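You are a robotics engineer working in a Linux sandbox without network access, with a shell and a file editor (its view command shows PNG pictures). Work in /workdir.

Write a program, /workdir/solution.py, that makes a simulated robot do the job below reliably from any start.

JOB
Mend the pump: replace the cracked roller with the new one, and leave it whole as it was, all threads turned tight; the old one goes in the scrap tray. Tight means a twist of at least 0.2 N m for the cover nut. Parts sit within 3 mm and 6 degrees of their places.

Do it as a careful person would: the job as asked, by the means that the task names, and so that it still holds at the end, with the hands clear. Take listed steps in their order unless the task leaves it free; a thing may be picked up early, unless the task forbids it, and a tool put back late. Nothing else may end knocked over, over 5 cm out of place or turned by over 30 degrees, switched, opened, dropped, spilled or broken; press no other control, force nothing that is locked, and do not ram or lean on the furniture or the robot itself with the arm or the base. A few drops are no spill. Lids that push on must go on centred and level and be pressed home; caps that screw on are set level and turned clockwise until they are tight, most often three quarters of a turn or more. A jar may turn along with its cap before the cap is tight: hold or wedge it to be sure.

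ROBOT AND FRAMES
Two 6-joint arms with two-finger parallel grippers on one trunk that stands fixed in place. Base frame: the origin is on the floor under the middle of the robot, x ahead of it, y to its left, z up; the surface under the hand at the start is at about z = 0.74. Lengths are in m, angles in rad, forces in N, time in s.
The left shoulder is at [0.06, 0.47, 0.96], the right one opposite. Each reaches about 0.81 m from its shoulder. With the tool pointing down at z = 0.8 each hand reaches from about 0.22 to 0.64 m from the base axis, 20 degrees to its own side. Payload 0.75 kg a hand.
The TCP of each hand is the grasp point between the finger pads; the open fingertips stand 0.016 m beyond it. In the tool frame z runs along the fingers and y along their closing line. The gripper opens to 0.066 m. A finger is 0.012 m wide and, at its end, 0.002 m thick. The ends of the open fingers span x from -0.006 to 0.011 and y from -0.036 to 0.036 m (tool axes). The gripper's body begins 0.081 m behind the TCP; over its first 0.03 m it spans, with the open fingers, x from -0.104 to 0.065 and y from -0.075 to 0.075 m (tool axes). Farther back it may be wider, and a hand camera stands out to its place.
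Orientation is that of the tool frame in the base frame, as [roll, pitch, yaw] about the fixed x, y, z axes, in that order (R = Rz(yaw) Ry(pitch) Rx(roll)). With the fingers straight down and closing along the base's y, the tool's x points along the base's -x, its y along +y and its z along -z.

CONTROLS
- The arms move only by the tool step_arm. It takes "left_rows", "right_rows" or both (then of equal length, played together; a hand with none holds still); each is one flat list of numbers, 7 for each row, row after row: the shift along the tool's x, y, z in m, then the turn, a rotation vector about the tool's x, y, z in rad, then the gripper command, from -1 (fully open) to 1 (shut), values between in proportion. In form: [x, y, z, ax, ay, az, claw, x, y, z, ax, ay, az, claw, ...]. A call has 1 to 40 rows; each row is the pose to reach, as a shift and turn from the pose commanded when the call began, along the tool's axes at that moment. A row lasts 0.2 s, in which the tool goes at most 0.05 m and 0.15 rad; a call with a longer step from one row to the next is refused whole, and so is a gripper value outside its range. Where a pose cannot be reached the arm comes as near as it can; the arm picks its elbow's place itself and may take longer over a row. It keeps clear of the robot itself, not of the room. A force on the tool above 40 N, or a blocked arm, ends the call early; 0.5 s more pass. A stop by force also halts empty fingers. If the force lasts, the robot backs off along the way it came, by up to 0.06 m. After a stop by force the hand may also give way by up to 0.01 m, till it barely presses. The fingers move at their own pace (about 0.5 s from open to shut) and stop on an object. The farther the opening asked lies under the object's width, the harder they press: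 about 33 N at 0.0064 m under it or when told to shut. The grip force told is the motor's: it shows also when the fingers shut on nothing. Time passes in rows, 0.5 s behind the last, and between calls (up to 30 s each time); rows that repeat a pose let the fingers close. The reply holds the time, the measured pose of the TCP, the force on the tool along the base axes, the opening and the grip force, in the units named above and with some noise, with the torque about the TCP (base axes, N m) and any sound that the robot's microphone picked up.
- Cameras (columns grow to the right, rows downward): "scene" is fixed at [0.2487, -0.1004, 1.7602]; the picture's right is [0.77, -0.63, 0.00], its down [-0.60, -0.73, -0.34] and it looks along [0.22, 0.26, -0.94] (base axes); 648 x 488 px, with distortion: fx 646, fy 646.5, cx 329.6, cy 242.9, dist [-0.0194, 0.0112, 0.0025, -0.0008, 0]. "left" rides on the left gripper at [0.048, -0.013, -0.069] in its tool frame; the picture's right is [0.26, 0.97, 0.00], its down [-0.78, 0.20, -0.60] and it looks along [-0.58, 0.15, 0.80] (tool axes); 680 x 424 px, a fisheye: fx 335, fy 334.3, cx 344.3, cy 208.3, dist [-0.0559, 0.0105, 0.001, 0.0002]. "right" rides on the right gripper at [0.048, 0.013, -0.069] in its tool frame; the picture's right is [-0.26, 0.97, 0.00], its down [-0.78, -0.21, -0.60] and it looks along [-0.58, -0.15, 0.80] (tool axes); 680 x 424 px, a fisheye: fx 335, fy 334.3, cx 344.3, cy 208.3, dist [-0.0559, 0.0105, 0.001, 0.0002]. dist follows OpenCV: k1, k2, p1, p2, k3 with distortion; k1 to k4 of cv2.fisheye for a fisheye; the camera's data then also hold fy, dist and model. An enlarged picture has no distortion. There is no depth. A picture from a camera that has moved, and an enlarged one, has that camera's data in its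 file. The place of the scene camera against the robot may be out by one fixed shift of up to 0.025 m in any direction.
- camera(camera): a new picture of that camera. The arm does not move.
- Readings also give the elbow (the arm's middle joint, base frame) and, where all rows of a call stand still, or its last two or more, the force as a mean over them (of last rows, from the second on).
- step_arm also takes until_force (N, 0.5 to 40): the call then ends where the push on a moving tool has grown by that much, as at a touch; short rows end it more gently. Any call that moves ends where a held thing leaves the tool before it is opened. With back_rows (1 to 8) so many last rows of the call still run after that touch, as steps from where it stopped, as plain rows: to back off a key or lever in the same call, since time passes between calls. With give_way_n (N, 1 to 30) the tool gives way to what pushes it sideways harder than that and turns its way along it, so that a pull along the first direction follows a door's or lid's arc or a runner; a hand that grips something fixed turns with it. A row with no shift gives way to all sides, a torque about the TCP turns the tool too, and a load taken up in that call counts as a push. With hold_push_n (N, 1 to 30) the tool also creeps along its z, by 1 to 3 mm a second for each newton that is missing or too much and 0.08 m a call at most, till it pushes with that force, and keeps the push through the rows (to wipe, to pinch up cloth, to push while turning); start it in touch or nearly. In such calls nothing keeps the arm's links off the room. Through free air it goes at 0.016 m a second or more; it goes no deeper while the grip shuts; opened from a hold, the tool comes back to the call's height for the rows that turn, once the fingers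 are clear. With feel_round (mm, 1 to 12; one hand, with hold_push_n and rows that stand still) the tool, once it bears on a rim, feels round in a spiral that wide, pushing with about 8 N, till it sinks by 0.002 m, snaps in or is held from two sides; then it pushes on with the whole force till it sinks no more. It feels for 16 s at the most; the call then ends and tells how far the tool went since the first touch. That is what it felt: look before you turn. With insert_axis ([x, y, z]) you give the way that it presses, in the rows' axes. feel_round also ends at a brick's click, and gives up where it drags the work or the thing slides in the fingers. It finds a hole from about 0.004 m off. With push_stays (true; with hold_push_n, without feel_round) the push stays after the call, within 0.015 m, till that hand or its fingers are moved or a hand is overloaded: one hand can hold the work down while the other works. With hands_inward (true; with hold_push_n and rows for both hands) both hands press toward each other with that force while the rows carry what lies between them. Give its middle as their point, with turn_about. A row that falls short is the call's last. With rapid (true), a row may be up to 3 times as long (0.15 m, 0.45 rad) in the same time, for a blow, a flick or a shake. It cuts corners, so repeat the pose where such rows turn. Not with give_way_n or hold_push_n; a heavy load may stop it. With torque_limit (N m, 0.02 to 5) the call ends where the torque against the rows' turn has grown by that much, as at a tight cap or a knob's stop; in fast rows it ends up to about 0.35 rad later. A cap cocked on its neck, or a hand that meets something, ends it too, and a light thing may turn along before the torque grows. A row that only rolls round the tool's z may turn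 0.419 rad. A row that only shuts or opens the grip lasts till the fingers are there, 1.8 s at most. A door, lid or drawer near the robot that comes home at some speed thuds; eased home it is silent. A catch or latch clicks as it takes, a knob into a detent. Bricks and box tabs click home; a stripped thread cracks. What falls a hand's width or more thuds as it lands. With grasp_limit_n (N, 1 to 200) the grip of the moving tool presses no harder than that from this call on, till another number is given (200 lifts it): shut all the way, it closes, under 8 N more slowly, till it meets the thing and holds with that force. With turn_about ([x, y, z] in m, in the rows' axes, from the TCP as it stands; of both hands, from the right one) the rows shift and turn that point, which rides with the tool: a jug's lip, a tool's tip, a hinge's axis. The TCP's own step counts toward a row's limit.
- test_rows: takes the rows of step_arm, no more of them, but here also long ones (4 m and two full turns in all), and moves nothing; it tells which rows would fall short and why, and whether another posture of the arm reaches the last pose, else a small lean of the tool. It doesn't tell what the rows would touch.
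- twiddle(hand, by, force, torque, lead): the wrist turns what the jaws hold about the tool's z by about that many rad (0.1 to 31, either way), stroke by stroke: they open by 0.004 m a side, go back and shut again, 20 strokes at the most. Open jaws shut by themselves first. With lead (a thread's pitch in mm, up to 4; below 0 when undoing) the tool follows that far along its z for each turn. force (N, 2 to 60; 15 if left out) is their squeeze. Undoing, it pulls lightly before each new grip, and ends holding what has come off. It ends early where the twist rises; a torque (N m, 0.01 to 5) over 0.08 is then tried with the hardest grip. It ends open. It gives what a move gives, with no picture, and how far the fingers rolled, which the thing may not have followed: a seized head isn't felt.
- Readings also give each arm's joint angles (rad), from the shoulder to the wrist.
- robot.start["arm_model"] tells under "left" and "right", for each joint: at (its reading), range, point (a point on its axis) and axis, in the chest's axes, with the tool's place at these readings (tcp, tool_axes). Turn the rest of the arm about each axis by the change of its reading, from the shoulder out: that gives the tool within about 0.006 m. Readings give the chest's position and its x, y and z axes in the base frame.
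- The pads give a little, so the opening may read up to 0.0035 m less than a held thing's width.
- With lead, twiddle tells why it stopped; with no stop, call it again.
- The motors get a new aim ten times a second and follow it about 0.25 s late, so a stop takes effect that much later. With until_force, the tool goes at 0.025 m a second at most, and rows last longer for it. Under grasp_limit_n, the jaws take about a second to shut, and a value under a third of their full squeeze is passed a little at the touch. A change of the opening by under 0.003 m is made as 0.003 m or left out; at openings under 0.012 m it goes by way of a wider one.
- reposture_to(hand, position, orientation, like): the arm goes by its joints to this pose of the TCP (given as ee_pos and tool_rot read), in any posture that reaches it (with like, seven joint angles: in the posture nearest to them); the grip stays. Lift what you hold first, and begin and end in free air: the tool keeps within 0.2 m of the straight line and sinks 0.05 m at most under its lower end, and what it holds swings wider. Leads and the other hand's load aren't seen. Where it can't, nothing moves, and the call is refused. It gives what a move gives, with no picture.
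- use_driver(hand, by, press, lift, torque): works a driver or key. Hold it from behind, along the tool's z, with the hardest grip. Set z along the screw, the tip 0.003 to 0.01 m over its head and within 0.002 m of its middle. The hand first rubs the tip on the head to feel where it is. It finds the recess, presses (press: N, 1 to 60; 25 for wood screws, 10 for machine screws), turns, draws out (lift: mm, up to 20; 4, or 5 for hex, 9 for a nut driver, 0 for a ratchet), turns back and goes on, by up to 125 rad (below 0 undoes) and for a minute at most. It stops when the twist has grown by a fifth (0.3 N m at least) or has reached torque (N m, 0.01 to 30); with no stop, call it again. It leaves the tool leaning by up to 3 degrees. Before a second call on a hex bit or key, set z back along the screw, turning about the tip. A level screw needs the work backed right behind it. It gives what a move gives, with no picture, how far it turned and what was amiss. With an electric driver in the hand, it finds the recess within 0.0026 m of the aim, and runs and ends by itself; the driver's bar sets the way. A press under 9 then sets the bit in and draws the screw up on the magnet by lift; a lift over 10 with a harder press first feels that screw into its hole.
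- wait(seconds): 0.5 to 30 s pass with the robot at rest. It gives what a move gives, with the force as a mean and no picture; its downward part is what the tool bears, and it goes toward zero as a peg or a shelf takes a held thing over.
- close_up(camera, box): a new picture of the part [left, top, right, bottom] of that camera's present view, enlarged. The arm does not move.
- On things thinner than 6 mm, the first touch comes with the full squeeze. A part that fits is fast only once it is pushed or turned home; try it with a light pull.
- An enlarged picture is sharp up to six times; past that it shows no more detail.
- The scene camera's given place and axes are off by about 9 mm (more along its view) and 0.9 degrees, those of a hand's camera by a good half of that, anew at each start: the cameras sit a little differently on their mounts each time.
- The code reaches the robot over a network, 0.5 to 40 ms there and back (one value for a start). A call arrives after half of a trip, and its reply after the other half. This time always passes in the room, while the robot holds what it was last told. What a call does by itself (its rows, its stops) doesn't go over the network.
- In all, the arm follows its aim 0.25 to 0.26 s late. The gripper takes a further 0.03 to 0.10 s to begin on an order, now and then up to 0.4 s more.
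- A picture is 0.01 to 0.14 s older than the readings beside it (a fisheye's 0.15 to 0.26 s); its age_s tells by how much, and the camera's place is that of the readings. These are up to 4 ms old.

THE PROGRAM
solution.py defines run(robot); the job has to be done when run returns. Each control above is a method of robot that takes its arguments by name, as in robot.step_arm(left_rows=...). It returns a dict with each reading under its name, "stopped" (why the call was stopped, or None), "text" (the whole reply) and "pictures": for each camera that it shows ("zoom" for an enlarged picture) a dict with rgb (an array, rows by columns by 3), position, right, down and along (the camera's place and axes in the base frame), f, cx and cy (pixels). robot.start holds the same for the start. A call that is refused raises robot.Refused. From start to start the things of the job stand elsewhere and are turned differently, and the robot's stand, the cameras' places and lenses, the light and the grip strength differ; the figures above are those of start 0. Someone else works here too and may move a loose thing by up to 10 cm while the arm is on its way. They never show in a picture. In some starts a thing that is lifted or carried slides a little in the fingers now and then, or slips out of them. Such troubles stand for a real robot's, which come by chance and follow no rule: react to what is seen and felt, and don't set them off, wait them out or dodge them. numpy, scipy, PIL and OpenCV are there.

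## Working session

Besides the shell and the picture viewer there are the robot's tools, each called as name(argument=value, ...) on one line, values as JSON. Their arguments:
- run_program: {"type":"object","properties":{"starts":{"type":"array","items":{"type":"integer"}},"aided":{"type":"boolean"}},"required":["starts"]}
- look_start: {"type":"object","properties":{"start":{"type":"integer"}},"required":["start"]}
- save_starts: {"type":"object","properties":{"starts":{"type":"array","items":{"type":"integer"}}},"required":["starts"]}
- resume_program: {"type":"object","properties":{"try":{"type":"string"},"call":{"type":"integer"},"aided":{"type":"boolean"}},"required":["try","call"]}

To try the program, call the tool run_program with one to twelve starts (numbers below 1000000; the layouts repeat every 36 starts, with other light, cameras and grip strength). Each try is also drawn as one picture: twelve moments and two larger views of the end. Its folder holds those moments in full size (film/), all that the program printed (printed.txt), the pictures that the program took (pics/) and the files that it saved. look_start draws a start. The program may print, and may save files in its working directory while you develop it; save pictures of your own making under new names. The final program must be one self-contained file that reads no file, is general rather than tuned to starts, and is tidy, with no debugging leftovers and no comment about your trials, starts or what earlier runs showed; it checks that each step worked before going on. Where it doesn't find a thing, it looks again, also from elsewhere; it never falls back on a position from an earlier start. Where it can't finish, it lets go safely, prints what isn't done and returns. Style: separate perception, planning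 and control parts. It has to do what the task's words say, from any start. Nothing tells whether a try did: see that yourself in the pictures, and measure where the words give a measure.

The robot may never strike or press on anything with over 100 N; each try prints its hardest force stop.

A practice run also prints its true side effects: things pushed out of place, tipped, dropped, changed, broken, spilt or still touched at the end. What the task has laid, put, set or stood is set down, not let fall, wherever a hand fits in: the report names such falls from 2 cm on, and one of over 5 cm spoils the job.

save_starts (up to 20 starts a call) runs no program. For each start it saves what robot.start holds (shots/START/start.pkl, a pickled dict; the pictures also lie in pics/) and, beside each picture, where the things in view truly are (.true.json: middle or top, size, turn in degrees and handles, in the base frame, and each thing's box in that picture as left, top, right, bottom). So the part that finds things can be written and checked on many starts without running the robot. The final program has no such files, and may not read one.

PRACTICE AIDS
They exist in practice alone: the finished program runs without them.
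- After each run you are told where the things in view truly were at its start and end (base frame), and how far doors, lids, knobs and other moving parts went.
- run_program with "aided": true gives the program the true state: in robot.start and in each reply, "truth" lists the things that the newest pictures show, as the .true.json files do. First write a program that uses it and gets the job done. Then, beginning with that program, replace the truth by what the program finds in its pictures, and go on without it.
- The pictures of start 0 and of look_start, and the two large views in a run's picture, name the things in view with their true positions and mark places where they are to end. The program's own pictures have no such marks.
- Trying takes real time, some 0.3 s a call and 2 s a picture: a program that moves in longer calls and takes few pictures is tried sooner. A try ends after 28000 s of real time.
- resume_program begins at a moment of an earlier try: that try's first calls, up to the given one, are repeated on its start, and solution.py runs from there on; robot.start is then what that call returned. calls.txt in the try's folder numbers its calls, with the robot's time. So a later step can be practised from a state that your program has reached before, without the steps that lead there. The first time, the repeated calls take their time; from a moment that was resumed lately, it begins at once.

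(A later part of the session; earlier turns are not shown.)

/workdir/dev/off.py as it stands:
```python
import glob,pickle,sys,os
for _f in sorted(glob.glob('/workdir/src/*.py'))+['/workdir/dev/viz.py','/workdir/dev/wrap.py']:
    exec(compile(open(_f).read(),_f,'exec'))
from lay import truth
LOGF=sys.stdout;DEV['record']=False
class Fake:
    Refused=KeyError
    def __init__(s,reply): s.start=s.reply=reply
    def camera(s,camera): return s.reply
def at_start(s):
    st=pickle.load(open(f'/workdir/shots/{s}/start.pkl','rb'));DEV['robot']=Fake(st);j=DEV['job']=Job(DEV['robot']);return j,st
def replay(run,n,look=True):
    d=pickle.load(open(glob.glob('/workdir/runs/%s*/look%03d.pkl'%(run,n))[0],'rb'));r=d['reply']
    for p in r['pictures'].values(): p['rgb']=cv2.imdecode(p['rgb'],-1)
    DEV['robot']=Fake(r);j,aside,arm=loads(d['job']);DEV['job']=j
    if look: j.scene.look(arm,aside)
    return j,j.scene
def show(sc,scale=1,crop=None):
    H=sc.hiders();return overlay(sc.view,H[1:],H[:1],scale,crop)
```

```bash
cd /workdir; cat src/b_shapes.py
```

```text
# ============================================================================ shapes of the things

COLOURS = {
    "board": (65, 100, 135), "white": (200, 197, 182), "dark": (62, 62, 62), "black": (42, 42, 42),
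    "red": (150, 55, 50), "steel": (140, 148, 152), "roller": (172, 172, 166), "brown": (100, 72, 48),
    "yellow": (170, 135, 15), "tube": (170, 160, 130), "hole": (25, 25, 25), "unknown": (0, 0, 0),
    "glass": (0, 0, 0),
}
MATERIALS = list(COLOURS)
PALETTE = np.array([COLOURS[name] for name in MATERIALS], float)


@dataclass(frozen=True)
class Prism:
    """An upright prism with round corners (a cylinder where half is zero), in mm."""
    colour: str
    radius: float
    bottom: float
    top: float
    at: tuple = (0.0, 0.0)
    half: tuple = (0.0, 0.0)
    fillet: float = 0.0
    bore: float = 0.0
    weight: float = 1.0
    spacing: float = 2.0

    @property
    def middle(self):
        return (self.top + self.bottom) / 2

    def moved(self, x, y, z):
        return replace(self, at=(self.at[0] + x, self.at[1] + y), bottom=self.bottom + z, top=self.top + z)

    def distance(self, points):
        """How far points lie outside the cross-section."""
        x, y = (np.abs(points[:, k] - self.at[k]) - self.half[k] for k in (0, 1))
        return np.hypot(np.maximum(x, 0), np.maximum(y, 0)) + np.minimum(np.maximum(x, y), 0) - self.radius

    def skin(self):
        flat = self.outline(self.radius)[0]
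        return np.vstack([np.column_stack([flat, np.full(len(flat), z)]) for z in (self.bottom, self.top)])

    def outline(self, radius):
        """Points round the cross-section, and their outward normals."""
        a, b = self.half
        count = max(5, int(self.radius * math.pi / 2 / self.spacing))
        points, normals = [], []
        for k, corner in enumerate(np.array([(a, b), (-a, b), (-a, -b), (a, -b)])):
            angles = (k + (np.arange(count) + 0.5) / count) * math.pi / 2
            arc = np.column_stack([np.cos(angles), np.sin(angles)])
            points.append(corner + radius * arc)
            normals.append(arc)
            side = np.round([-math.sin(k * math.pi / 2), math.cos(k * math.pi / 2)])
            steps = np.arange(self.spacing / 2, 2 * (b if k % 2 else a), self.spacing)
            points.append(corner + radius * side + np.outer(steps, [-side[1], side[0]]))
            normals.append(np.tile(side, (len(steps), 1)))
        return np.vstack(points) + self.at, np.vstack(normals)

    def edges(self, eye):
        """The outer contour as seen from eye: points and outward normals."""
        points, normals = [], []
        flat, out = self.outline(self.radius - self.fillet)
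        for level, sign in ((self.top - self.fillet, 1), (self.bottom + self.fillet, -1)):
            across = np.sum((eye[:2] - flat) * out, axis=1)
            along = sign * (eye[2] - level)
            spread = np.arccos(np.clip(self.fillet / np.hypot(across, along), -1, 1))
            for side in (1, -1):
                phi = wrap(np.arctan2(along, across) + side * spread)
                ok = (phi >= 0) & (phi <= math.pi / 2)
                n = np.column_stack([out[ok] * np.cos(phi[ok])[:, None], sign * np.sin(phi[ok])])
                points.append(np.column_stack([flat[ok], np.full(ok.sum(), level)]) + self.fillet * n)
                normals.append(n)
        levels = np.arange(self.bottom + self.fillet + 0.75, self.top - self.fillet - 0.5, self.spacing)
        for signs in np.array([(1, 1), (-1, 1), (-1, -1), (1, -1)]):
            centre = signs * self.half + self.at
            to_eye = eye[:2] - centre
            if norm(to_eye) > self.radius:
                for side in (1, -1):
                    phi = math.atan2(to_eye[1], to_eye[0]) + side * math.acos(self.radius / norm(to_eye))
                    n = np.array([math.cos(phi), math.sin(phi), 0.0])
                    if np.all(n[:2] * signs >= 0):
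                        points.append(np.append(centre, 0) + self.radius * n + np.outer(levels, UP))
                        normals.append(np.tile(n, (len(levels), 1)))
        return np.vstack(points), np.vstack(normals)

    def hit(self, eye, rays):
        """How far along each ray it is first met (inf if never)."""
        start = eye - (*self.at, self.middle)
        size = np.array([self.half[0] + self.radius, self.half[1] + self.radius, (self.top - self.bottom) / 2])
        size = size - 0.15 * self.fillet
        safe = np.where(np.abs(rays) < 1e-9, 1e-9, rays)
        first, second = (-size - start) / safe, (size - start) / safe
        enter, leave = np.minimum(first, second).max(axis=1), np.maximum(first, second).min(axis=1)
        if self.half == (0.0, 0.0):
            a = np.sum(safe[:, :2] ** 2, axis=1)
            middle = -(safe[:, :2] @ start[:2]) / a
            gap = start[:2] @ start[:2] / a - middle ** 2
            width = np.sqrt(np.maximum(self.radius ** 2 / a - gap, 0))
            enter, leave = np.maximum(enter, middle - width), np.minimum(leave, middle + width)
            width = np.sqrt(np.maximum(self.bore ** 2 / a - gap, 0))
            enter = np.where(np.abs(enter - middle) < width, middle + width, enter)
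        return np.where((enter < leave) & (enter > 0), enter, np.inf)


@dataclass(frozen=True)
class Barrel:
    """An upright cylinder, moved by pose (in mm)."""
    prism: Prism
    pose: Pose

    @property
    def colour(self):
        return self.prism.colour

    @property
    def weight(self):
        return self.prism.weight

    def edges(self, eye):
        points, normals = self.prism.edges(self.pose.inverse()(eye))
        return self.pose(points), normals @ self.pose.R.T

    def hit(self, eye, rays):
        return self.prism.hit(self.pose.inverse()(eye), rays @ self.pose.R)


class Hull:
    """A convex solid, in mm, that only hides things."""
    colour, weight = "unknown", 0.0

    def __init__(self, corners):
        self.corners = np.array(corners, float)
        self.planes = np.unique(ConvexHull(corners).equations.round(6), axis=0)

    def skin(self):
        return np.linspace(self.corners[:, None], self.corners, 12).reshape(-1, 3)

    def hit(self, eye, rays):
        slope = rays @ self.planes[:, :3].T
        slope = np.where(np.abs(slope) < 1e-9, 1e-9, slope)
        t = -(self.planes[:, :3] @ eye + self.planes[:, 3]) / slope
        enter = np.where(slope < 0, t, -np.inf).max(axis=1)
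        leave = np.where(slope > 0, t, np.inf).min(axis=1)
        return np.where((enter < leave) & (leave > 0), np.maximum(enter, 0), np.inf)


@dataclass(frozen=True)
class Ridge:
    """A straight contour, in mm, with the solid on the side away from outward."""
    start: tuple
    end: tuple
    outward: tuple
    colour: str = "black"
    weight: float = 1.0
    spacing: float = 0.7

    def edges(self, eye):
        start, end = np.array(self.start, float), np.array(self.end, float)
        points = np.linspace(start, end, max(6, int(norm(end - start) / self.spacing)))[1:-1]
        n = unit(np.cross(end - start, eye - points))
        return points, n * np.sign(n @ self.outward)[:, None]

    def hit(self, eye, rays):
        return np.full(len(rays), np.inf)


@dataclass(frozen=True)
class Rim:
    """A level circle, in mm, that is lighter (shade 1) or darker (shade -1) inside than outside."""
    radius: float
    level: float
    shade: int
    at: tuple = (0.0, 0.0)
    near_side_only: bool = False
    colour: str = "hole"
    weight: float = 0.45

    def moved(self, x, y, z):
        return replace(self, at=(self.at[0] + x, self.at[1] + y), level=self.level + z)

    def edges(self, eye):
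        out = circle(1.0, int(6 * self.radius))
        points = np.column_stack([self.radius * out + self.at, np.full(len(out), self.level)])
        out = np.column_stack([out, np.zeros(len(out))])
        n = unit(np.cross(np.cross(UP, out), eye - points))
        n *= np.sign(np.sum(n * out, axis=1))[:, None]
        shown = (np.sum(unit(eye - points) * out, axis=1) > 0.1) | (not self.near_side_only)
        return points[shown], n[shown]

    def hit(self, eye, rays):
        return np.full(len(rays), np.inf)


@dataclass
class Body:
    """Solids that move together; the pose is in m."""
    solids: list
    pose: Pose = field(default_factory=Pose)


@dataclass(frozen=True)
class Probe:
    """Points, in mm, that show a tint (sign 1) or do not (sign -1) at one of some heights."""
    tint: str
    sign: int
    heights: tuple
    points: np.ndarray


@dataclass(frozen=True, eq=False)
class Kind:
    """What a thing looks like and how it is held. Its origin is the middle of its foot; sizes in mm.

    heading is the side of it on which the hand's camera is to be; fallen holds its kinds when it
    lies on its side and when it stands on its head.
    """
    solids: list
    probes: list
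    symmetry: float = 0.0
    width: float = 0.0
    grip_level: float = 0.0
    heading: float = 270 * DEG
    fallen: tuple = ()

    @property
    def flat_sided(self):
        return self.symmetry == math.pi

    @property
    def prisms(self):
        return [solid for solid in self.solids if isinstance(solid, Prism)]

    @property
    def radius(self):
        return max(norm(np.abs(solid.at) + solid.half) + solid.radius for solid in self.prisms)

    @property
    def height(self):
        return max(solid.top for solid in self.prisms)


def mirrored(*points):
    return np.array([(sx * x, sy * y) for x, y in points for sx in (1, -1) for sy in (1, -1)], float)


def surround(tint, level, points):
    """A light thing shows only against the board; others show against any tint but their own."""
    return Probe("board", 1, (level,), points) if tint == "light" else Probe(tint, -1, (level,), points)


def disc_probes(tint, inner, outer, top):
    return [Probe(tint, 1, (top,), np.vstack([circle(radius, 12) for radius in inner])),
            surround(tint, top, circle(outer, 16))]


def lying_kind(prisms, tint, width):
    """A round thing that lies on the first of its prisms, with its top along y."""
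    r, half = prisms[0].radius, (prisms[0].top - prisms[0].bottom) / 2
    laid = Pose((0, -prisms[0].middle, r), rot((-math.pi / 2, 0, 0)))
    return Kind([Prism("glass", 1, 0, 2 * r, half=(r - 1, half - 1), weight=0), *(Barrel(p, laid) for p in prisms)],
                [Probe(tint, 1, (r + 2,), mirrored(*((x, y * half) for x in (2, 6) for y in (0.2, 0.75)))),
                 surround(tint, r, mirrored((3, half + 10), (12, half + 9), (r + 7, 4), (r + 7, half)))],
                symmetry=math.pi, width=width, grip_level=r + 9)


def roller_kind(colour, tint):
    body = Prism(colour, 11, 0, 30, spacing=1)
    return Kind([body, Rim(4.3, 30, -1), Rim(11, 30, 1, near_side_only=True)], disc_probes(tint, (7.5,), 16, 30),
                width=21, grip_level=34, fallen=(lying_kind([body], tint, 21),))


def nut_kind():
    knurl, collar = Prism("black", 12.72, 4.6, 15.3, spacing=1), Prism("black", 8, 0, 4.6, weight=0)
    flipped = Kind([knurl.moved(0, 0, -4.6), collar.moved(0, 0, 10.7), Rim(3.35, 15.3, -1)],
                   disc_probes("dark", (8,), 18, 11), width=24, grip_level=19.5)
    lying = lying_kind([knurl, replace(collar, weight=1, spacing=1)], "dark", 24)
    return Kind([knurl, collar, Rim(3.35, 15.3, -1)], disc_probes("dark", (8,), 18, 15), width=24, grip_level=22.5,
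                heading=math.pi, fallen=(lying, flipped))


def cap_kind():
    body = Prism("red", 11.9, 0, 16.2, fillet=1.5, spacing=1)
    flipped = Kind([body, Rim(4.4, 15.2, -1)], disc_probes("red", (8,), 17, 16), width=23, grip_level=19)
    return Kind([body], disc_probes("red", (3, 8), 17, 16), width=23, grip_level=19,
                fallen=(lying_kind([body], "red", 23), flipped))


STUD_X, STUD_TOP, PIN_TOP, SHAFT_TOP = 82.0, 112.0, 119.0, 143.0
BOX_TOP, BOARD_THICKNESS = 75.0, 10.0
PINS = circle(25.0, 3, 270 * DEG)

DRIVE = Kind(
    [Prism("white", 6, 3, BOX_TOP, half=(99, 64), fillet=6, spacing=3), Prism("dark", 52.9, 75, 94.8, bore=42),
     Prism("dark", 0.01, 0, 15, at=(0, -70), half=(103, 1.5), weight=0),
     Ridge((-94, -70.3, 64.5), (94, -70.3, 64.5), (0, 0, 1), "dark", weight=0.3, spacing=3),
     Prism("tube", 41, 75, 88, bore=36.5, weight=0), Prism("steel", 36, 75, 82, weight=0),
     Prism("steel", 4, 82, SHAFT_TOP, weight=0),
     *(solid for side in (1, -1) for solid in (
         Prism("dark", 0.01, 75, 94, at=(side * 62, 0), half=(12, 7.87)),
         Prism("dark", 11.9, 75, 94.8, at=(side * STUD_X, 0)),
         Prism("steel", 3, 95, STUD_TOP, at=(side * STUD_X, 0), weight=0),
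         Prism("tube", 3, 82, 88, at=(side * 39, 54), half=(0, 20), weight=0)))],
    [Probe("light", 1, (75,), mirrored((92, 57), (92, 35), (65, 57), (70, 40), (30, 60))),
     Probe("dark", 1, (95,), np.vstack([mirrored((82, 5), (66, 0)), circle(48, 12)])),
     Probe("board", 1, (0, 75), mirrored((118, 20), (118, 60), (95, 83), (55, 83), (20, 83)))],
    symmetry=math.pi)
NUT, CAP = nut_kind(), cap_kind()
PLATE = Kind([Prism("steel", 33, 0, 4, spacing=1.5), Prism("steel", 11, 4, 21, weight=0), Rim(4.7, 21, -1),
              *(Rim(4, 4, -1, tuple(pin)) for pin in PINS)],
             disc_probes("light", (17, 28), 39, 4), symmetry=120 * DEG, width=21, grip_level=23)
COVER = Kind([Prism("black", 3.1, 61.2, 79.2, half=(16.76, 3.83), fillet=3.1, spacing=1),
              Prism("glass", 47, 5, 61, weight=0),
              *(Prism("glass", 53 - abs(x) / 2, 0, 5, at=(x, 0), weight=0) for x in (-82, -55, -28, 0, 28, 55, 82))],
             [Probe("dark", 1, (78,), mirrored((3, 3), (9, 3), (15, 3))),
              Probe("dark", -1, (61, 79), mirrored((26, 3), (5, 13), (16, 13)))],
             symmetry=math.pi, width=13, grip_level=83, heading=math.pi)
ROLLER = roller_kind("roller", "light")
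CRACKED_ROLLER = roller_kind("brown", "brown")
TRAY = Kind([Prism("yellow", 8, 0, 26, half=(42, 32))],
            [Probe("yellow", 1, (4, 26), mirrored((44, 12), (44, 32), (25, 34), (8, 34), (20, 20))),
             Probe("yellow", -1, (0, 26), mirrored((57, 12), (57, 32), (38, 47), (12, 47)))],
            symmetry=math.pi)
TRAY_FLOOR = 4.0


def finger_ridges(opening):
    """The contours of the two fingertips, in the tool frame."""
    y = opening / MM / 2 - 0.07
    return [ridge for s in (1, -1) for ridge in (
        Ridge((8.24, s * y, 16), (-0.69, s * y, 16), (0, -s, 1)),
        Ridge((-1.55, s * (y + 0.1), 15), (-9.76, s * (y + 2.3), -8), (-1, -s, 0)),
        Ridge((8.94, s * (y + 2.33), 15), (12.34, s * (y + 9.59), -2), (1, s * 0.2, 1)))]


def finger_hulls(opening, margin=0.8):
    """The room that the two fingers take up, in the tool frame."""
    y, m = opening / MM / 2, margin
    tip = [(x, dy, 16 + m) for x in (-1.2 - m, 8.7 + m) for dy in (-m, 2 + m)]
    waist = [(x, dy, -32) for x in (-19 - m, 18.4 + m) for dy in (4.5 - m, 22.7 + m)]
    root = [(x, dy, z) for x in (-28, 32) for dy in (6, 32) for z in (-38, -75)]
    return [Hull([(x, s * (y + dy), z) for x, dy, z in corners])
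            for s in (1, -1) for corners in (tip + waist, waist + root)]


@cache
def hand_points(opening):
    """Points on the fingers, the gripper's body, its camera and the wrist, in the tool frame (m)."""
    depths, points = (0, 25, 45, 55, 70), []
    for depth in range(0, 81, 8):
        near, far, thick = (np.interp(depth, depths, sizes) for sizes in (
            (9, 14, 18, 23, 28), (-1, -10, -19.5, -23, -28), (2, 13, 22, 25.5, 27)))
        points += [(x, s * (opening / MM / 2 + y), 16 - depth) for x in np.linspace(far, near, 5)
                   for y in (0.096 * depth, thick) for s in (1, -1)]
    for xs, half_width, z in (((-32, 32), 75, -72), ((40, 65), 24, -61),
                              *(((-106, -40), 28, z) for z in (-92, -115, -140))):
        ys = np.linspace(-half_width, half_width, half_width // 6)
        points += [(x, y, z) for x in np.linspace(*xs, 6) for y in ys]
    points += [(*xy, z) for xy in circle(55, 10) for z in (-130, -165, -200, -235)]
    return np.array(points) * MM
```

```bash
cd /workdir; cat src/f_plan.py
```

```text
# ============================================================================ planning

SPARE_REACH = 13 * MM
MOST_TOW, NEAR_ITS_PLACE = 75 * MM, 28 * MM
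GRIPPER_BODY, TRUNK_REACH = (0, 0, -90 * MM), 0.25
LEAST_WRIST_BEND = 25 * DEG
HOVER = 40 * MM
STROKE = 60 * DEG
STEEP = 38 * DEG
VIEWPOINTS = {
    "left": [(0.27, 0.17, 180), (0.42, 0.40, 90), (0.27, 0.02, 180), (0.27, 0.36, 180), (0.48, 0.22, 90),
             (0.42, 0.14, -90)],
    "right": [(0.27, -0.02, 180), (0.42, -0.12, -90), (0.27, -0.15, 180)],
}
REST = {"left": Pose((0.30, 0.42, 1.08), upright(math.pi)), "right": Pose((0.30, -0.35, 1.08), upright(math.pi))}
# From strict to lax: gap to the neighbours, room for the hand, distance from the shoulder, may overhang the board.
PARKING_DEMANDS = [(24 * MM, 8 * MM, 0.53, False), (16 * MM, 5 * MM, 0.56, False), (10 * MM, 3 * MM, 0.63, False),
                   (10 * MM, 3 * MM, 0.63, True), (5 * MM, 1 * MM, 0.63, True)]
ROTOR = Prism("steel", 29, 82, PIN_TOP)
CLUTTER_HEIGHT = 75 * MM


def clearance(points, bodies):
    """How far each point is from the nearest body, taking these as solid down to the board."""
    least = np.full(len(points), np.inf)
    for body in bodies:
        local = body.pose.inverse()(points) / MM
        for solid in body.solids:
            if isinstance(solid, Prism):
                aside, above = solid.distance(local), local[:, 2] - solid.top
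                gap = np.where((aside > 0) & (above > 0), np.hypot(aside, above), np.maximum(aside, above))
                least = np.minimum(least, gap * MM)
    return least


def at_cells(values, points):
    """The values of a map of the bench under these points."""
    cells = np.clip(np.round((points[:, :2] - GRID[0, 0]) / CELL).astype(int), 0, np.array(values.shape) - 1)
    return values[cells[:, 0], cells[:, 1]]


def grip_pose(part, pose, heading, lean=0.0):
    """The tool's pose for holding a part that stands at pose; the hand leans about its closing line."""
    tool = Pose(pose((0, 0, part.kind.grip_level * MM)), upright(heading))
    return tool.turned(tool.R[:, 1] * lean, tool(PADS))


def end_grip(kind, pose, heading):
    """The tool's pose, leaning steeply, for tipping a fallen thing so that its side along the heading goes down."""
    if kind.flat_sided:
        heading += wrap(pose.yaw + kind.heading - heading, math.pi)
    body = kind.prisms[0]
    pads = pose.p + rot_z(heading) @ (-max(4.5, 0.7 * body.half[1]), 0, body.middle + 3.5) * MM
    return Pose(pads, upright(heading) @ rot((0, STEEP, 0))) @ Pose(-PADS)


def wide_enough(part):
    return (part.kind.width + 12) * MM


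def towed(pump, nut, shift):
    """The pump's pose after one of its nuts has been moved; its other end trails like a cart's axle."""
    hitch = pump(nut.seat.p * (1, 1, 0))
    drawbar = 1.8 * (hitch - pump.p)
    return pump.turned(np.cross(drawbar, shift) * UP / (drawbar @ drawbar), hitch).shifted(shift)


class Planner:
    """Chooses poses and ways for one arm from what is known of the scene."""

    def __init__(self, arm, scene):
        self.arm, self.scene = arm, scene

    def viewpoints(self):
        return [self.within_reach(Pose((x, y, 1.05), upright((heading + turn) * DEG)))
                for turn in (0, -35) for x, y, heading in VIEWPOINTS[self.arm.side]]

    def overlook(self, part):
        """A viewpoint over a thing on the bench, or as near to that as the upright hand gets."""
        place = part.pose.raised(self.scene.pump_height + 45 * MM).p
        pose = Pose(place, upright(self.inward(place)))
        return pose.shifted(pose.R[:, 0] * max(0.0, SPARE_REACH - self.arm.chain.spare_reach(pose)))

    def inward(self, point):
        """The heading from a point to the shoulder."""
        x, y, _ = self.arm.chain.shoulder - point
        return math.atan2(y, x)

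    def leaning_out(self, pose, angle, about=(0, 0, 0)):
        return pose.turned(rot_z(self.inward(pose.p)) @ (0, angle, 0), pose(about))

    def within_reach(self, pose, about=(0, 0, 0)):
        """The same place for a point of the tool, with the hand leaning as far as it must to get there."""
        poses = (self.leaning_out(pose, lean * DEG, about) for lean in np.arange(0, 45, 0.5))
        return next((pose for pose in poses if self.arm.chain.spare_reach(pose) > SPARE_REACH), pose)

    def reaches(self, pose, spare=SPARE_REACH):
        if self.arm.chain.spare_reach(pose) < spare:
            return False
        q = wrap(self.arm.joints_for(pose, self.arm.q + wrap(pose.yaw - self.arm.pose.yaw) * ROLL))
        low, high = self.arm.chain.range.T
        margin = np.array([0.1, 0.08, 0.1, 0.1, 0.1, 0.3])
        clear_of_trunk = self.arm.chain.forward(q)[0](GRIPPER_BODY)[0] > TRUNK_REACH
        return bool(clear_of_trunk and q[4] > LEAST_WRIST_BEND and np.all((q > low + margin) & (q < high - margin)))

    def obstacles(self, but=None):
        scene = self.scene
        return [Body([*scene.pump_solids(but), ROTOR], scene.pump), *scene.loose_bodies((BENCH,), but)]

    def hand_room(self, tool, opening, obstacles, board):
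        """The least gap between the hand and the things, less what the hand may be off at that point."""
        local = hand_points(opening)
        points = tool(local)
        height = points[:, 2] - self.scene.level
        over_clutter = ~at_cells(board, points) & (local[:, 2] < -0.06)
        gaps = np.minimum(clearance(points, obstacles), np.where(over_clutter, height - CLUTTER_HEIGHT, 10 * height))
        return float(np.min(gaps - 0.04 * np.linalg.norm(local, axis=1)))

    def route(self, target):
        """Up over everything, across and straight down."""
        start, scene = self.arm.pose, self.scene
        if norm((target.p - start.p)[:2]) < 15 * MM and norm(difference(target, start)[3:]) < 12 * DEG:
            return [target]
        held = scene.held_by(self.arm)
        hang = max(18 * MM, held.pose.p[2] + 0.1 * held.kind.radius * MM) if held else 18 * MM
        level = scene.level + scene.pump_height + 22 * MM + hang
        return [self.within_reach(pose.raised(level - pose.p[2])) for pose in (start, target)
                if pose.p[2] < level] + [target]

    def upright_grip(self, part):
        pose = self.scene.pump @ (part.pose if part.bearer == PUMP else part.seat)
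        heading = pose.yaw + part.kind.heading
        return grip_pose(part, pose, heading + math.pi * (abs(wrap(heading - self.inward(pose.p))) > 125 * DEG))

    def seat_grip(self, part):
        """The tool's pose for a part in the pump."""
        return self.within_reach(self.upright_grip(part), PADS)

    def seated(self, part):
        """The pose in which the held part is to sit in the pump, turned so that the hand has its usual heading."""
        seat = self.scene.pump @ part.seat
        turn = wrap(self.upright_grip(part).yaw - (seat @ part.pose.inverse()).yaw)
        symmetry = part.kind.symmetry
        return seat.spun(round(turn / symmetry) * symmetry if symmetry else turn)

    def grasp(self, part, pose, most_lean=24 * DEG, obstacles=None, least_room=1 * MM):
        """The best way to take a thing that stands on the board at this pose, or None."""
        obstacles, board = obstacles or self.obstacles(part), self.scene.board()
        symmetry = part.kind.symmetry
        if symmetry:
            first = pose.yaw + part.kind.heading
            skews = np.arange(-28, 29, 14) * DEG if part.fallen else [0.0]
            turns = [(wrap(turn) + skew, skew) for turn in np.arange(0, 2 * math.pi - 0.01, symmetry) for skew in skews]
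        else:
            first, turns = self.inward(pose.p), [(turn * DEG, 0.0) for turn in range(-150, 151, 6)]
        leans = [lean for lean in np.arange(-24, 25, 4) * DEG if abs(lean) <= most_lean + 1e-6]
        best, least = None, np.inf
        for cost, turn, lean in sorted((0.1 * abs(turn) + abs(skew) + 5 * abs(lean), turn, lean)
                                       for turn, skew in turns for lean in leans):
            tool = grip_pose(part, pose, first + turn, lean)
            if cost < least and self.arm.chain.spare_reach(tool) > SPARE_REACH:
                room = self.hand_room(tool, wide_enough(part), obstacles, board)
                cost += 60 * max(0.0, 8 * MM - room)
                if room > least_room and cost < least and self.reaches(tool):
                    best, least = tool, cost
        return best

    def bare_places(self, part, obstacles, gap, radius, overhang=False):
        """Poses on the bare board where a thing has this gap to its neighbours, nearest to the pump first."""
        scene = self.scene
        room = ndimage.distance_transform_edt(scene.board() & (overhang | (scene.floor > 0))) * CELL
        skin = np.vstack([prism.skin()[::4] for prism in part.kind.prisms]) * (MM, MM, 0)
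        support = skin * (0.55 if overhang else 1)
        places = cell_points(scene.level)[::3, ::3].reshape(-1, 3)
        far = np.linalg.norm((places - self.arm.chain.shoulder)[:, :2], axis=1)
        places = places[(far > 0.24) & (far < radius) & (at_cells(room, places) > 20 * MM)
                        & (clearance(places, obstacles) > gap + 10 * MM)]
        heading = part.pose.inverse().yaw if part.bearer is self.arm else part.kind.heading
        yaws = scene.pump.yaw + np.arange(16) * math.pi / 8
        for place in places[np.argsort(np.linalg.norm(places - scene.pump.p, axis=1))]:
            for yaw in sorted(yaws, key=lambda yaw: abs(wrap(yaw + heading - self.inward(place))))[:12]:
                pose = Pose(place, rot_z(yaw))
                if at_cells(room, pose(support)).min() > 7 * MM and clearance(pose(skin), obstacles).min() > gap:
                    yield pose
                elif part.kind is not COVER:
                    break

    def parking(self, part, taker=None):
        """Where to set a part down so that this arm can take it again, or the other arm's planner, the taker."""
        scene, board = self.scene, self.scene.board()
        obstacles = self.obstacles(part)
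        if scene.cover.bearer == PUMP and part is not scene.cover:
            obstacles.append(Body(COVER.solids, self.parking(scene.cover)))
        grip = part.pose.inverse() if part.bearer is self.arm else grip_pose(part, Pose(), part.kind.heading)
        for gap, room, radius, overhang in PARKING_DEMANDS:
            for pose in self.bare_places(part, obstacles, gap, radius, overhang):
                tool = self.within_reach(pose @ grip) if taker else pose @ grip
                if (self.arm.chain.spare_reach(tool) > SPARE_REACH
                        and angle_between(tool.axis, (pose @ grip).axis) < 12 * DEG
                        and (not taker or taker.arm.chain.spare_reach(taker.leaning_out(pose @ grip, 15 * DEG)) > 0)
                        and self.hand_room(tool.raised(4 * MM), wide_enough(part), obstacles, board) > room
                        and self.reaches(tool) and self.leaves_way(part, pose, gap)
                        and (taker or self).grasp(part, pose, 20 * DEG if taker else 0, obstacles, room)):
                    return tool @ grip.inverse()
        raise Mishap(f"there is no room to set down the {part.name}")

    def leaves_way(self, part, pose, gap):
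        """Whether the new roller can still be taken with a part set down here."""
        spare, body = self.scene.spare, Body(part.kind.solids, pose)
        if spare.bearer != BENCH or part is spare:
            return True
        if clearance(spare.pose.p[None], [body])[0] > (35 + 0.5 * part.kind.height) * MM:
            return True
        return gap < 12 * MM and bool(self.grasp(spare, spare.pose, 12 * DEG, [*self.obstacles(spare), body], 4 * MM))

    def turning_place(self, part):
        """The tool's pose for laying a held part where the hand can take it again leaning steeply, and that heading.

        A lying part that could also stand on its head has to go down foot first.
        """
        def fits(tool):
            return (self.arm.chain.spare_reach(tool.raised(0.18)) > SPARE_REACH
                    and self.hand_room(tool.raised(3 * MM), wide_enough(part), obstacles, board) > 3 * MM
                    and self.reaches(tool) and self.reaches(tool.raised(0.18)))

        obstacles, board = self.obstacles(part), self.scene.board()
        foot_first = part.kind.flat_sided and part.kind is not part.attitudes[-1]
        for pose in self.bare_places(part, obstacles, 16 * MM, 0.6):
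            tool = pose @ part.pose.inverse()
            for heading in pose.yaw + part.kind.heading + np.array([0] if foot_first else [0, math.pi]):
                if fits(end_grip(part.kind, pose, heading)) and fits(tool):
                    return tool, heading
        raise Mishap(f"there is no room to stand up the {part.name}")

    def scrap_pose(self, part, most_tilt):
        """The tool's pose that has the held thing on the tray's floor, or None if that is out of reach."""
        tray, obstacles, board = self.scene.tray.pose, self.obstacles(self.scene.tray), self.scene.board()
        grip, options = part.pose.inverse(), []
        for x, y in ((0, 0), (20, 0), (-20, 0), *mirrored((15, 10))):
            place = tray(np.array([x, y, TRAY_FLOOR]) * MM)
            for turn in np.arange(-120, 121, 30) * DEG:
                plumb = Pose(place, rot_z(self.inward(place) + turn - grip.yaw)) @ grip
                tool = self.within_reach(plumb)
                tilt = angle_between((tool @ part.pose).axis, UP)
                foot = (tool @ part.pose).p - UP * part.kind.radius * MM * math.sin(tilt)
                tool = tool.shifted((place - foot) * (0.5, 0.5, 1))
                if tilt < most_tilt and self.reaches(tool, SPARE_REACH / 2):
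                    room = self.hand_room(tool, wide_enough(part), obstacles, board)
                    options.append((tilt + 0.05 * abs(turn) + 0.003 * math.hypot(x, y) - 40 * min(room, 8 * MM),
                                    room, tool))
        options = [option for option in options if option[1] > 1 * MM]
        return min(options, key=lambda option: option[0])[2] if options else None

    def tow(self):
        """A nut by which to draw the pump nearer and the shift; None if the hand can stand upright on the far nut.

        The pump stays near its first place and clear of the things on the board.
        """
        scene, chain = self.scene, self.arm.chain
        (near, far), place = scene.nuts, scene.pump.p - scene.pump_shift
        if chain.spare_reach(self.upright_grip(far)) > SPARE_REACH - 7 * MM:
            return None
        room = self.hand_room(self.seat_grip(far), wide_enough(far), self.obstacles(far), scene.board())
        nut = far if room > 2 * MM else near
        way = rot_z(self.inward(scene.pose_of(nut).p))[:, 0]
        grip, rim = scene.pump.inverse() @ self.upright_grip(far), DRIVE.solids[0].skin() * (MM, MM, 0)
        things = scene.loose_bodies((BENCH,))
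        gap = min(12 * MM, clearance(scene.pump(rim), things).min())
        for length in np.arange(1, MOST_TOW / MM) * MM:
            pump = towed(scene.pump, nut, length * way)
            if (chain.spare_reach(pump @ grip) > SPARE_REACH + 4 * MM or norm((pump.p - place)[:2]) > MOST_TOW
                    or clearance(pump(rim), things).min() < gap):
                break
        return (nut, length * way) if length > 5 * MM else None

    def tow_back(self):
        """The near nut and a shift of it, away from the shoulder, that undoes the towing; None if that was slight."""
        near, shift = self.scene.nuts[0], self.scene.pump_shift
        way = rot_z(self.inward(self.scene.pose_of(near).p))[:, 0]
        return (near, -(way @ shift) * way) if way @ shift > NEAR_ITS_PLACE else None
```

```bash
cd /workdir/dev; cat vw.py; python3 vw.py 2 1 186:30 186:32 190:31 184:49 180:27 187:33 2>&1 | tail -3
```

```text
# python3 vw.py cols scale run:look[:crop] ...   raw pictures with overlay
import off,sys
from off import *
off.LOGF=open('/dev/null','w')
cols,scale=int(sys.argv[1]),float(sys.argv[2]);ims=[]
for a in sys.argv[3:]:
    r,n,*c=a.split(':');j,sc=replay(r if '_' in r else '051_start'+r,int(n))
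    im=show(sc) if 'o' in c else np.clip(sc.view.smooth[...,::-1],0,255).astype(np.uint8)
    if 'p' in c:
        x,y=sc.view.project(sc.pump((0,0,.1))).astype(int);x=np.clip(x,136,544);y=np.clip(y,85,339);im=im[y-85:y+85,x-136:x+136]
    im=cv2.resize(im,(int(680*scale),int(424*scale)),interpolation=cv2.INTER_CUBIC);cv2.putText(im,a,(5,15),0,.5,(0,255,255),1);ims.append(im)
while len(ims)%cols: ims.append(0*ims[0])
cv2.imwrite('/workdir/m.png',np.vstack([np.hstack(ims[i:i+cols]) for i in range(0,len(ims),cols)]))
```

View /workdir/m.png

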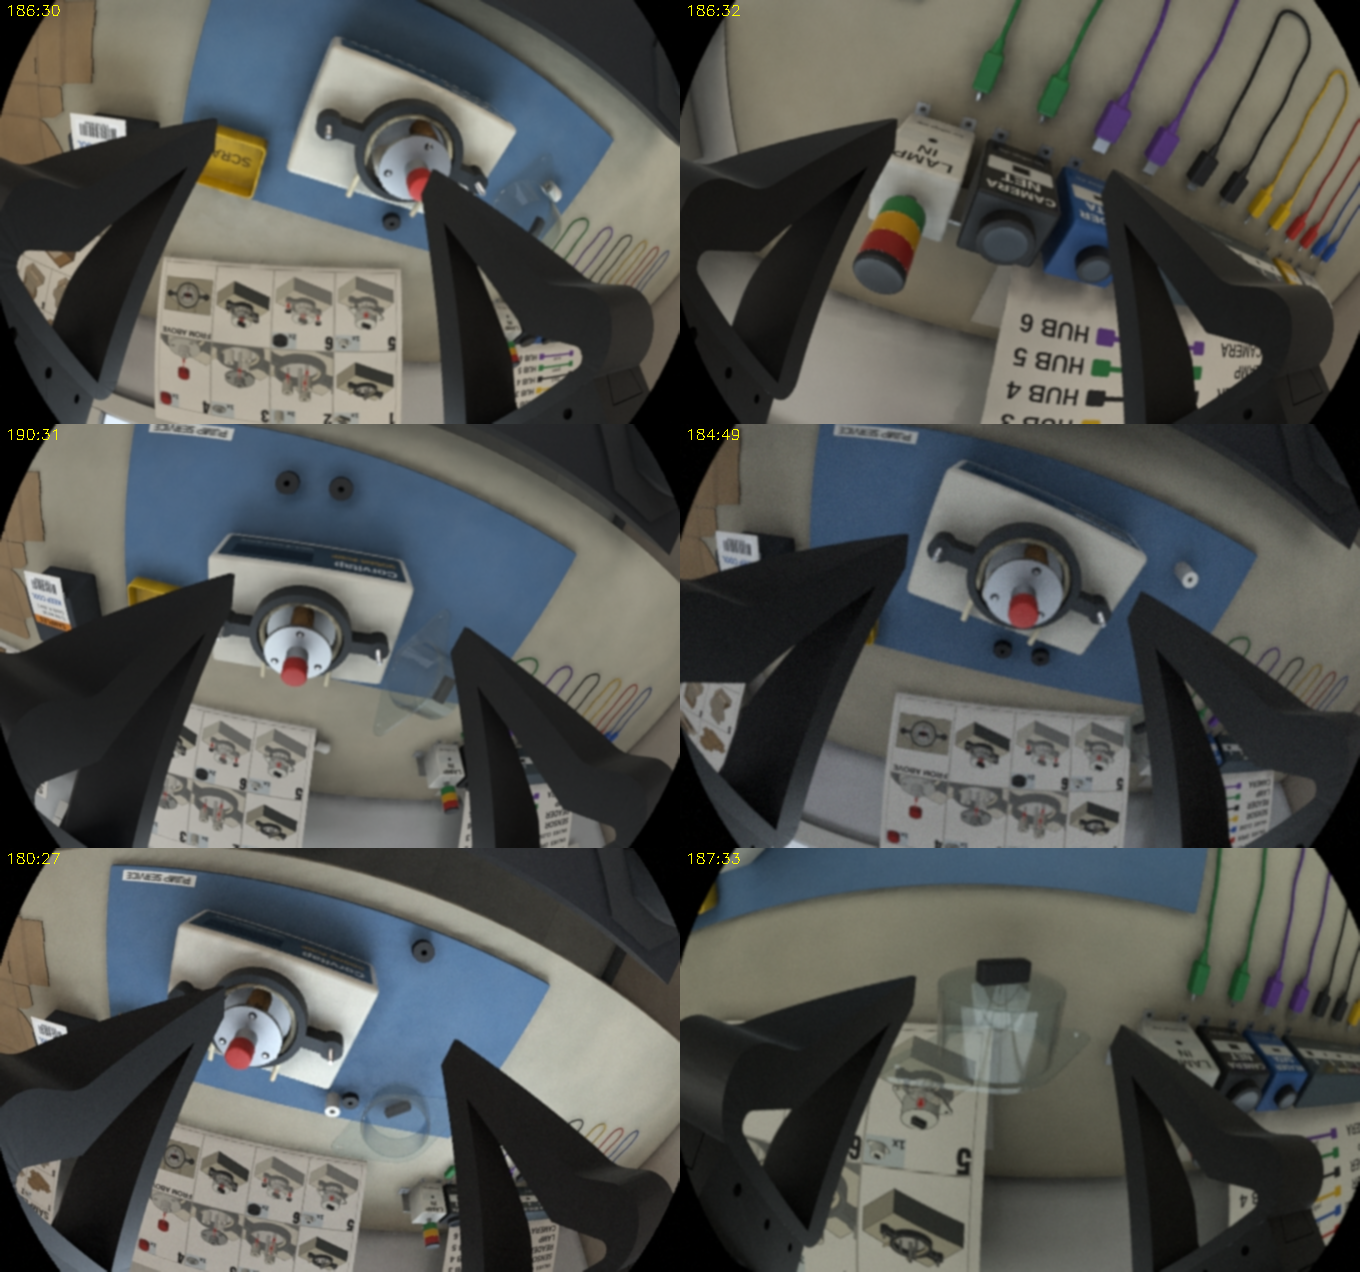

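```bash
cd /workdir/dev; python3 vw.py 3 0.65 184:57:p 184:59:p 187:42:p 187:44:p 193:49:p 193:51:p 182:28:p 191:128:p 191:130:p 2>&1 | tail -3; cd ..; for s in 184 187 193 182 191; do grep -h "INJECT" runs/051_start$s/log.txt | cut -c1-150; done
```

```text
INJECT plan [('take_from_pump', 'roller plate'), ('take_from_pump', 'cover'), ('take_from_pump', 'right cover nut')]
  INJECT drop right cover nut at [ 81.8   1.1 216.2]
  INJECT drop cover at [-141.4   66.8  260.7]
  INJECT drop roller plate at [ 62.3   1.5 185. ]
INJECT plan [('take_from_pump', 'roller plate'), ('take_from_pump', 'cover'), ('take_from_pump', 'right cover nut')]
  INJECT drop right cover nut at [   0.9 -139.7  184.2]
  INJECT drop cover at [-60.5  74.5 269.2]
  INJECT drop roller plate at [-27.8  14.2 196.2]
INJECT plan [('take_from_bench', 'roller plate'), ('take_from_bench', 'cover'), ('take_from_bench', 'left cover nut')]
 INJECT drop roller plate at [ -0.8  -0.9 194.5]
INJECT plan [('take_from_pump', 'roller plate'), ('take_from_pump', 'cover'), ('take_from_bench', 'left cover nut')]
  INJECT drop cover at [-36.7 -15.2 264.4]
INJECT plan [('take_from_pump', 'roller plate'), ('take_from_pump', 'cover'), ('take_from_bench', 'right cover nut')]
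  INJECT drop cover at [ -41.  -148.5  250.5]
  INJECT drop roller plate at [ 98.7 -87.  197.5]
 INJECT drop right cover nut at [ 80.2  -2.3 213.2]
```

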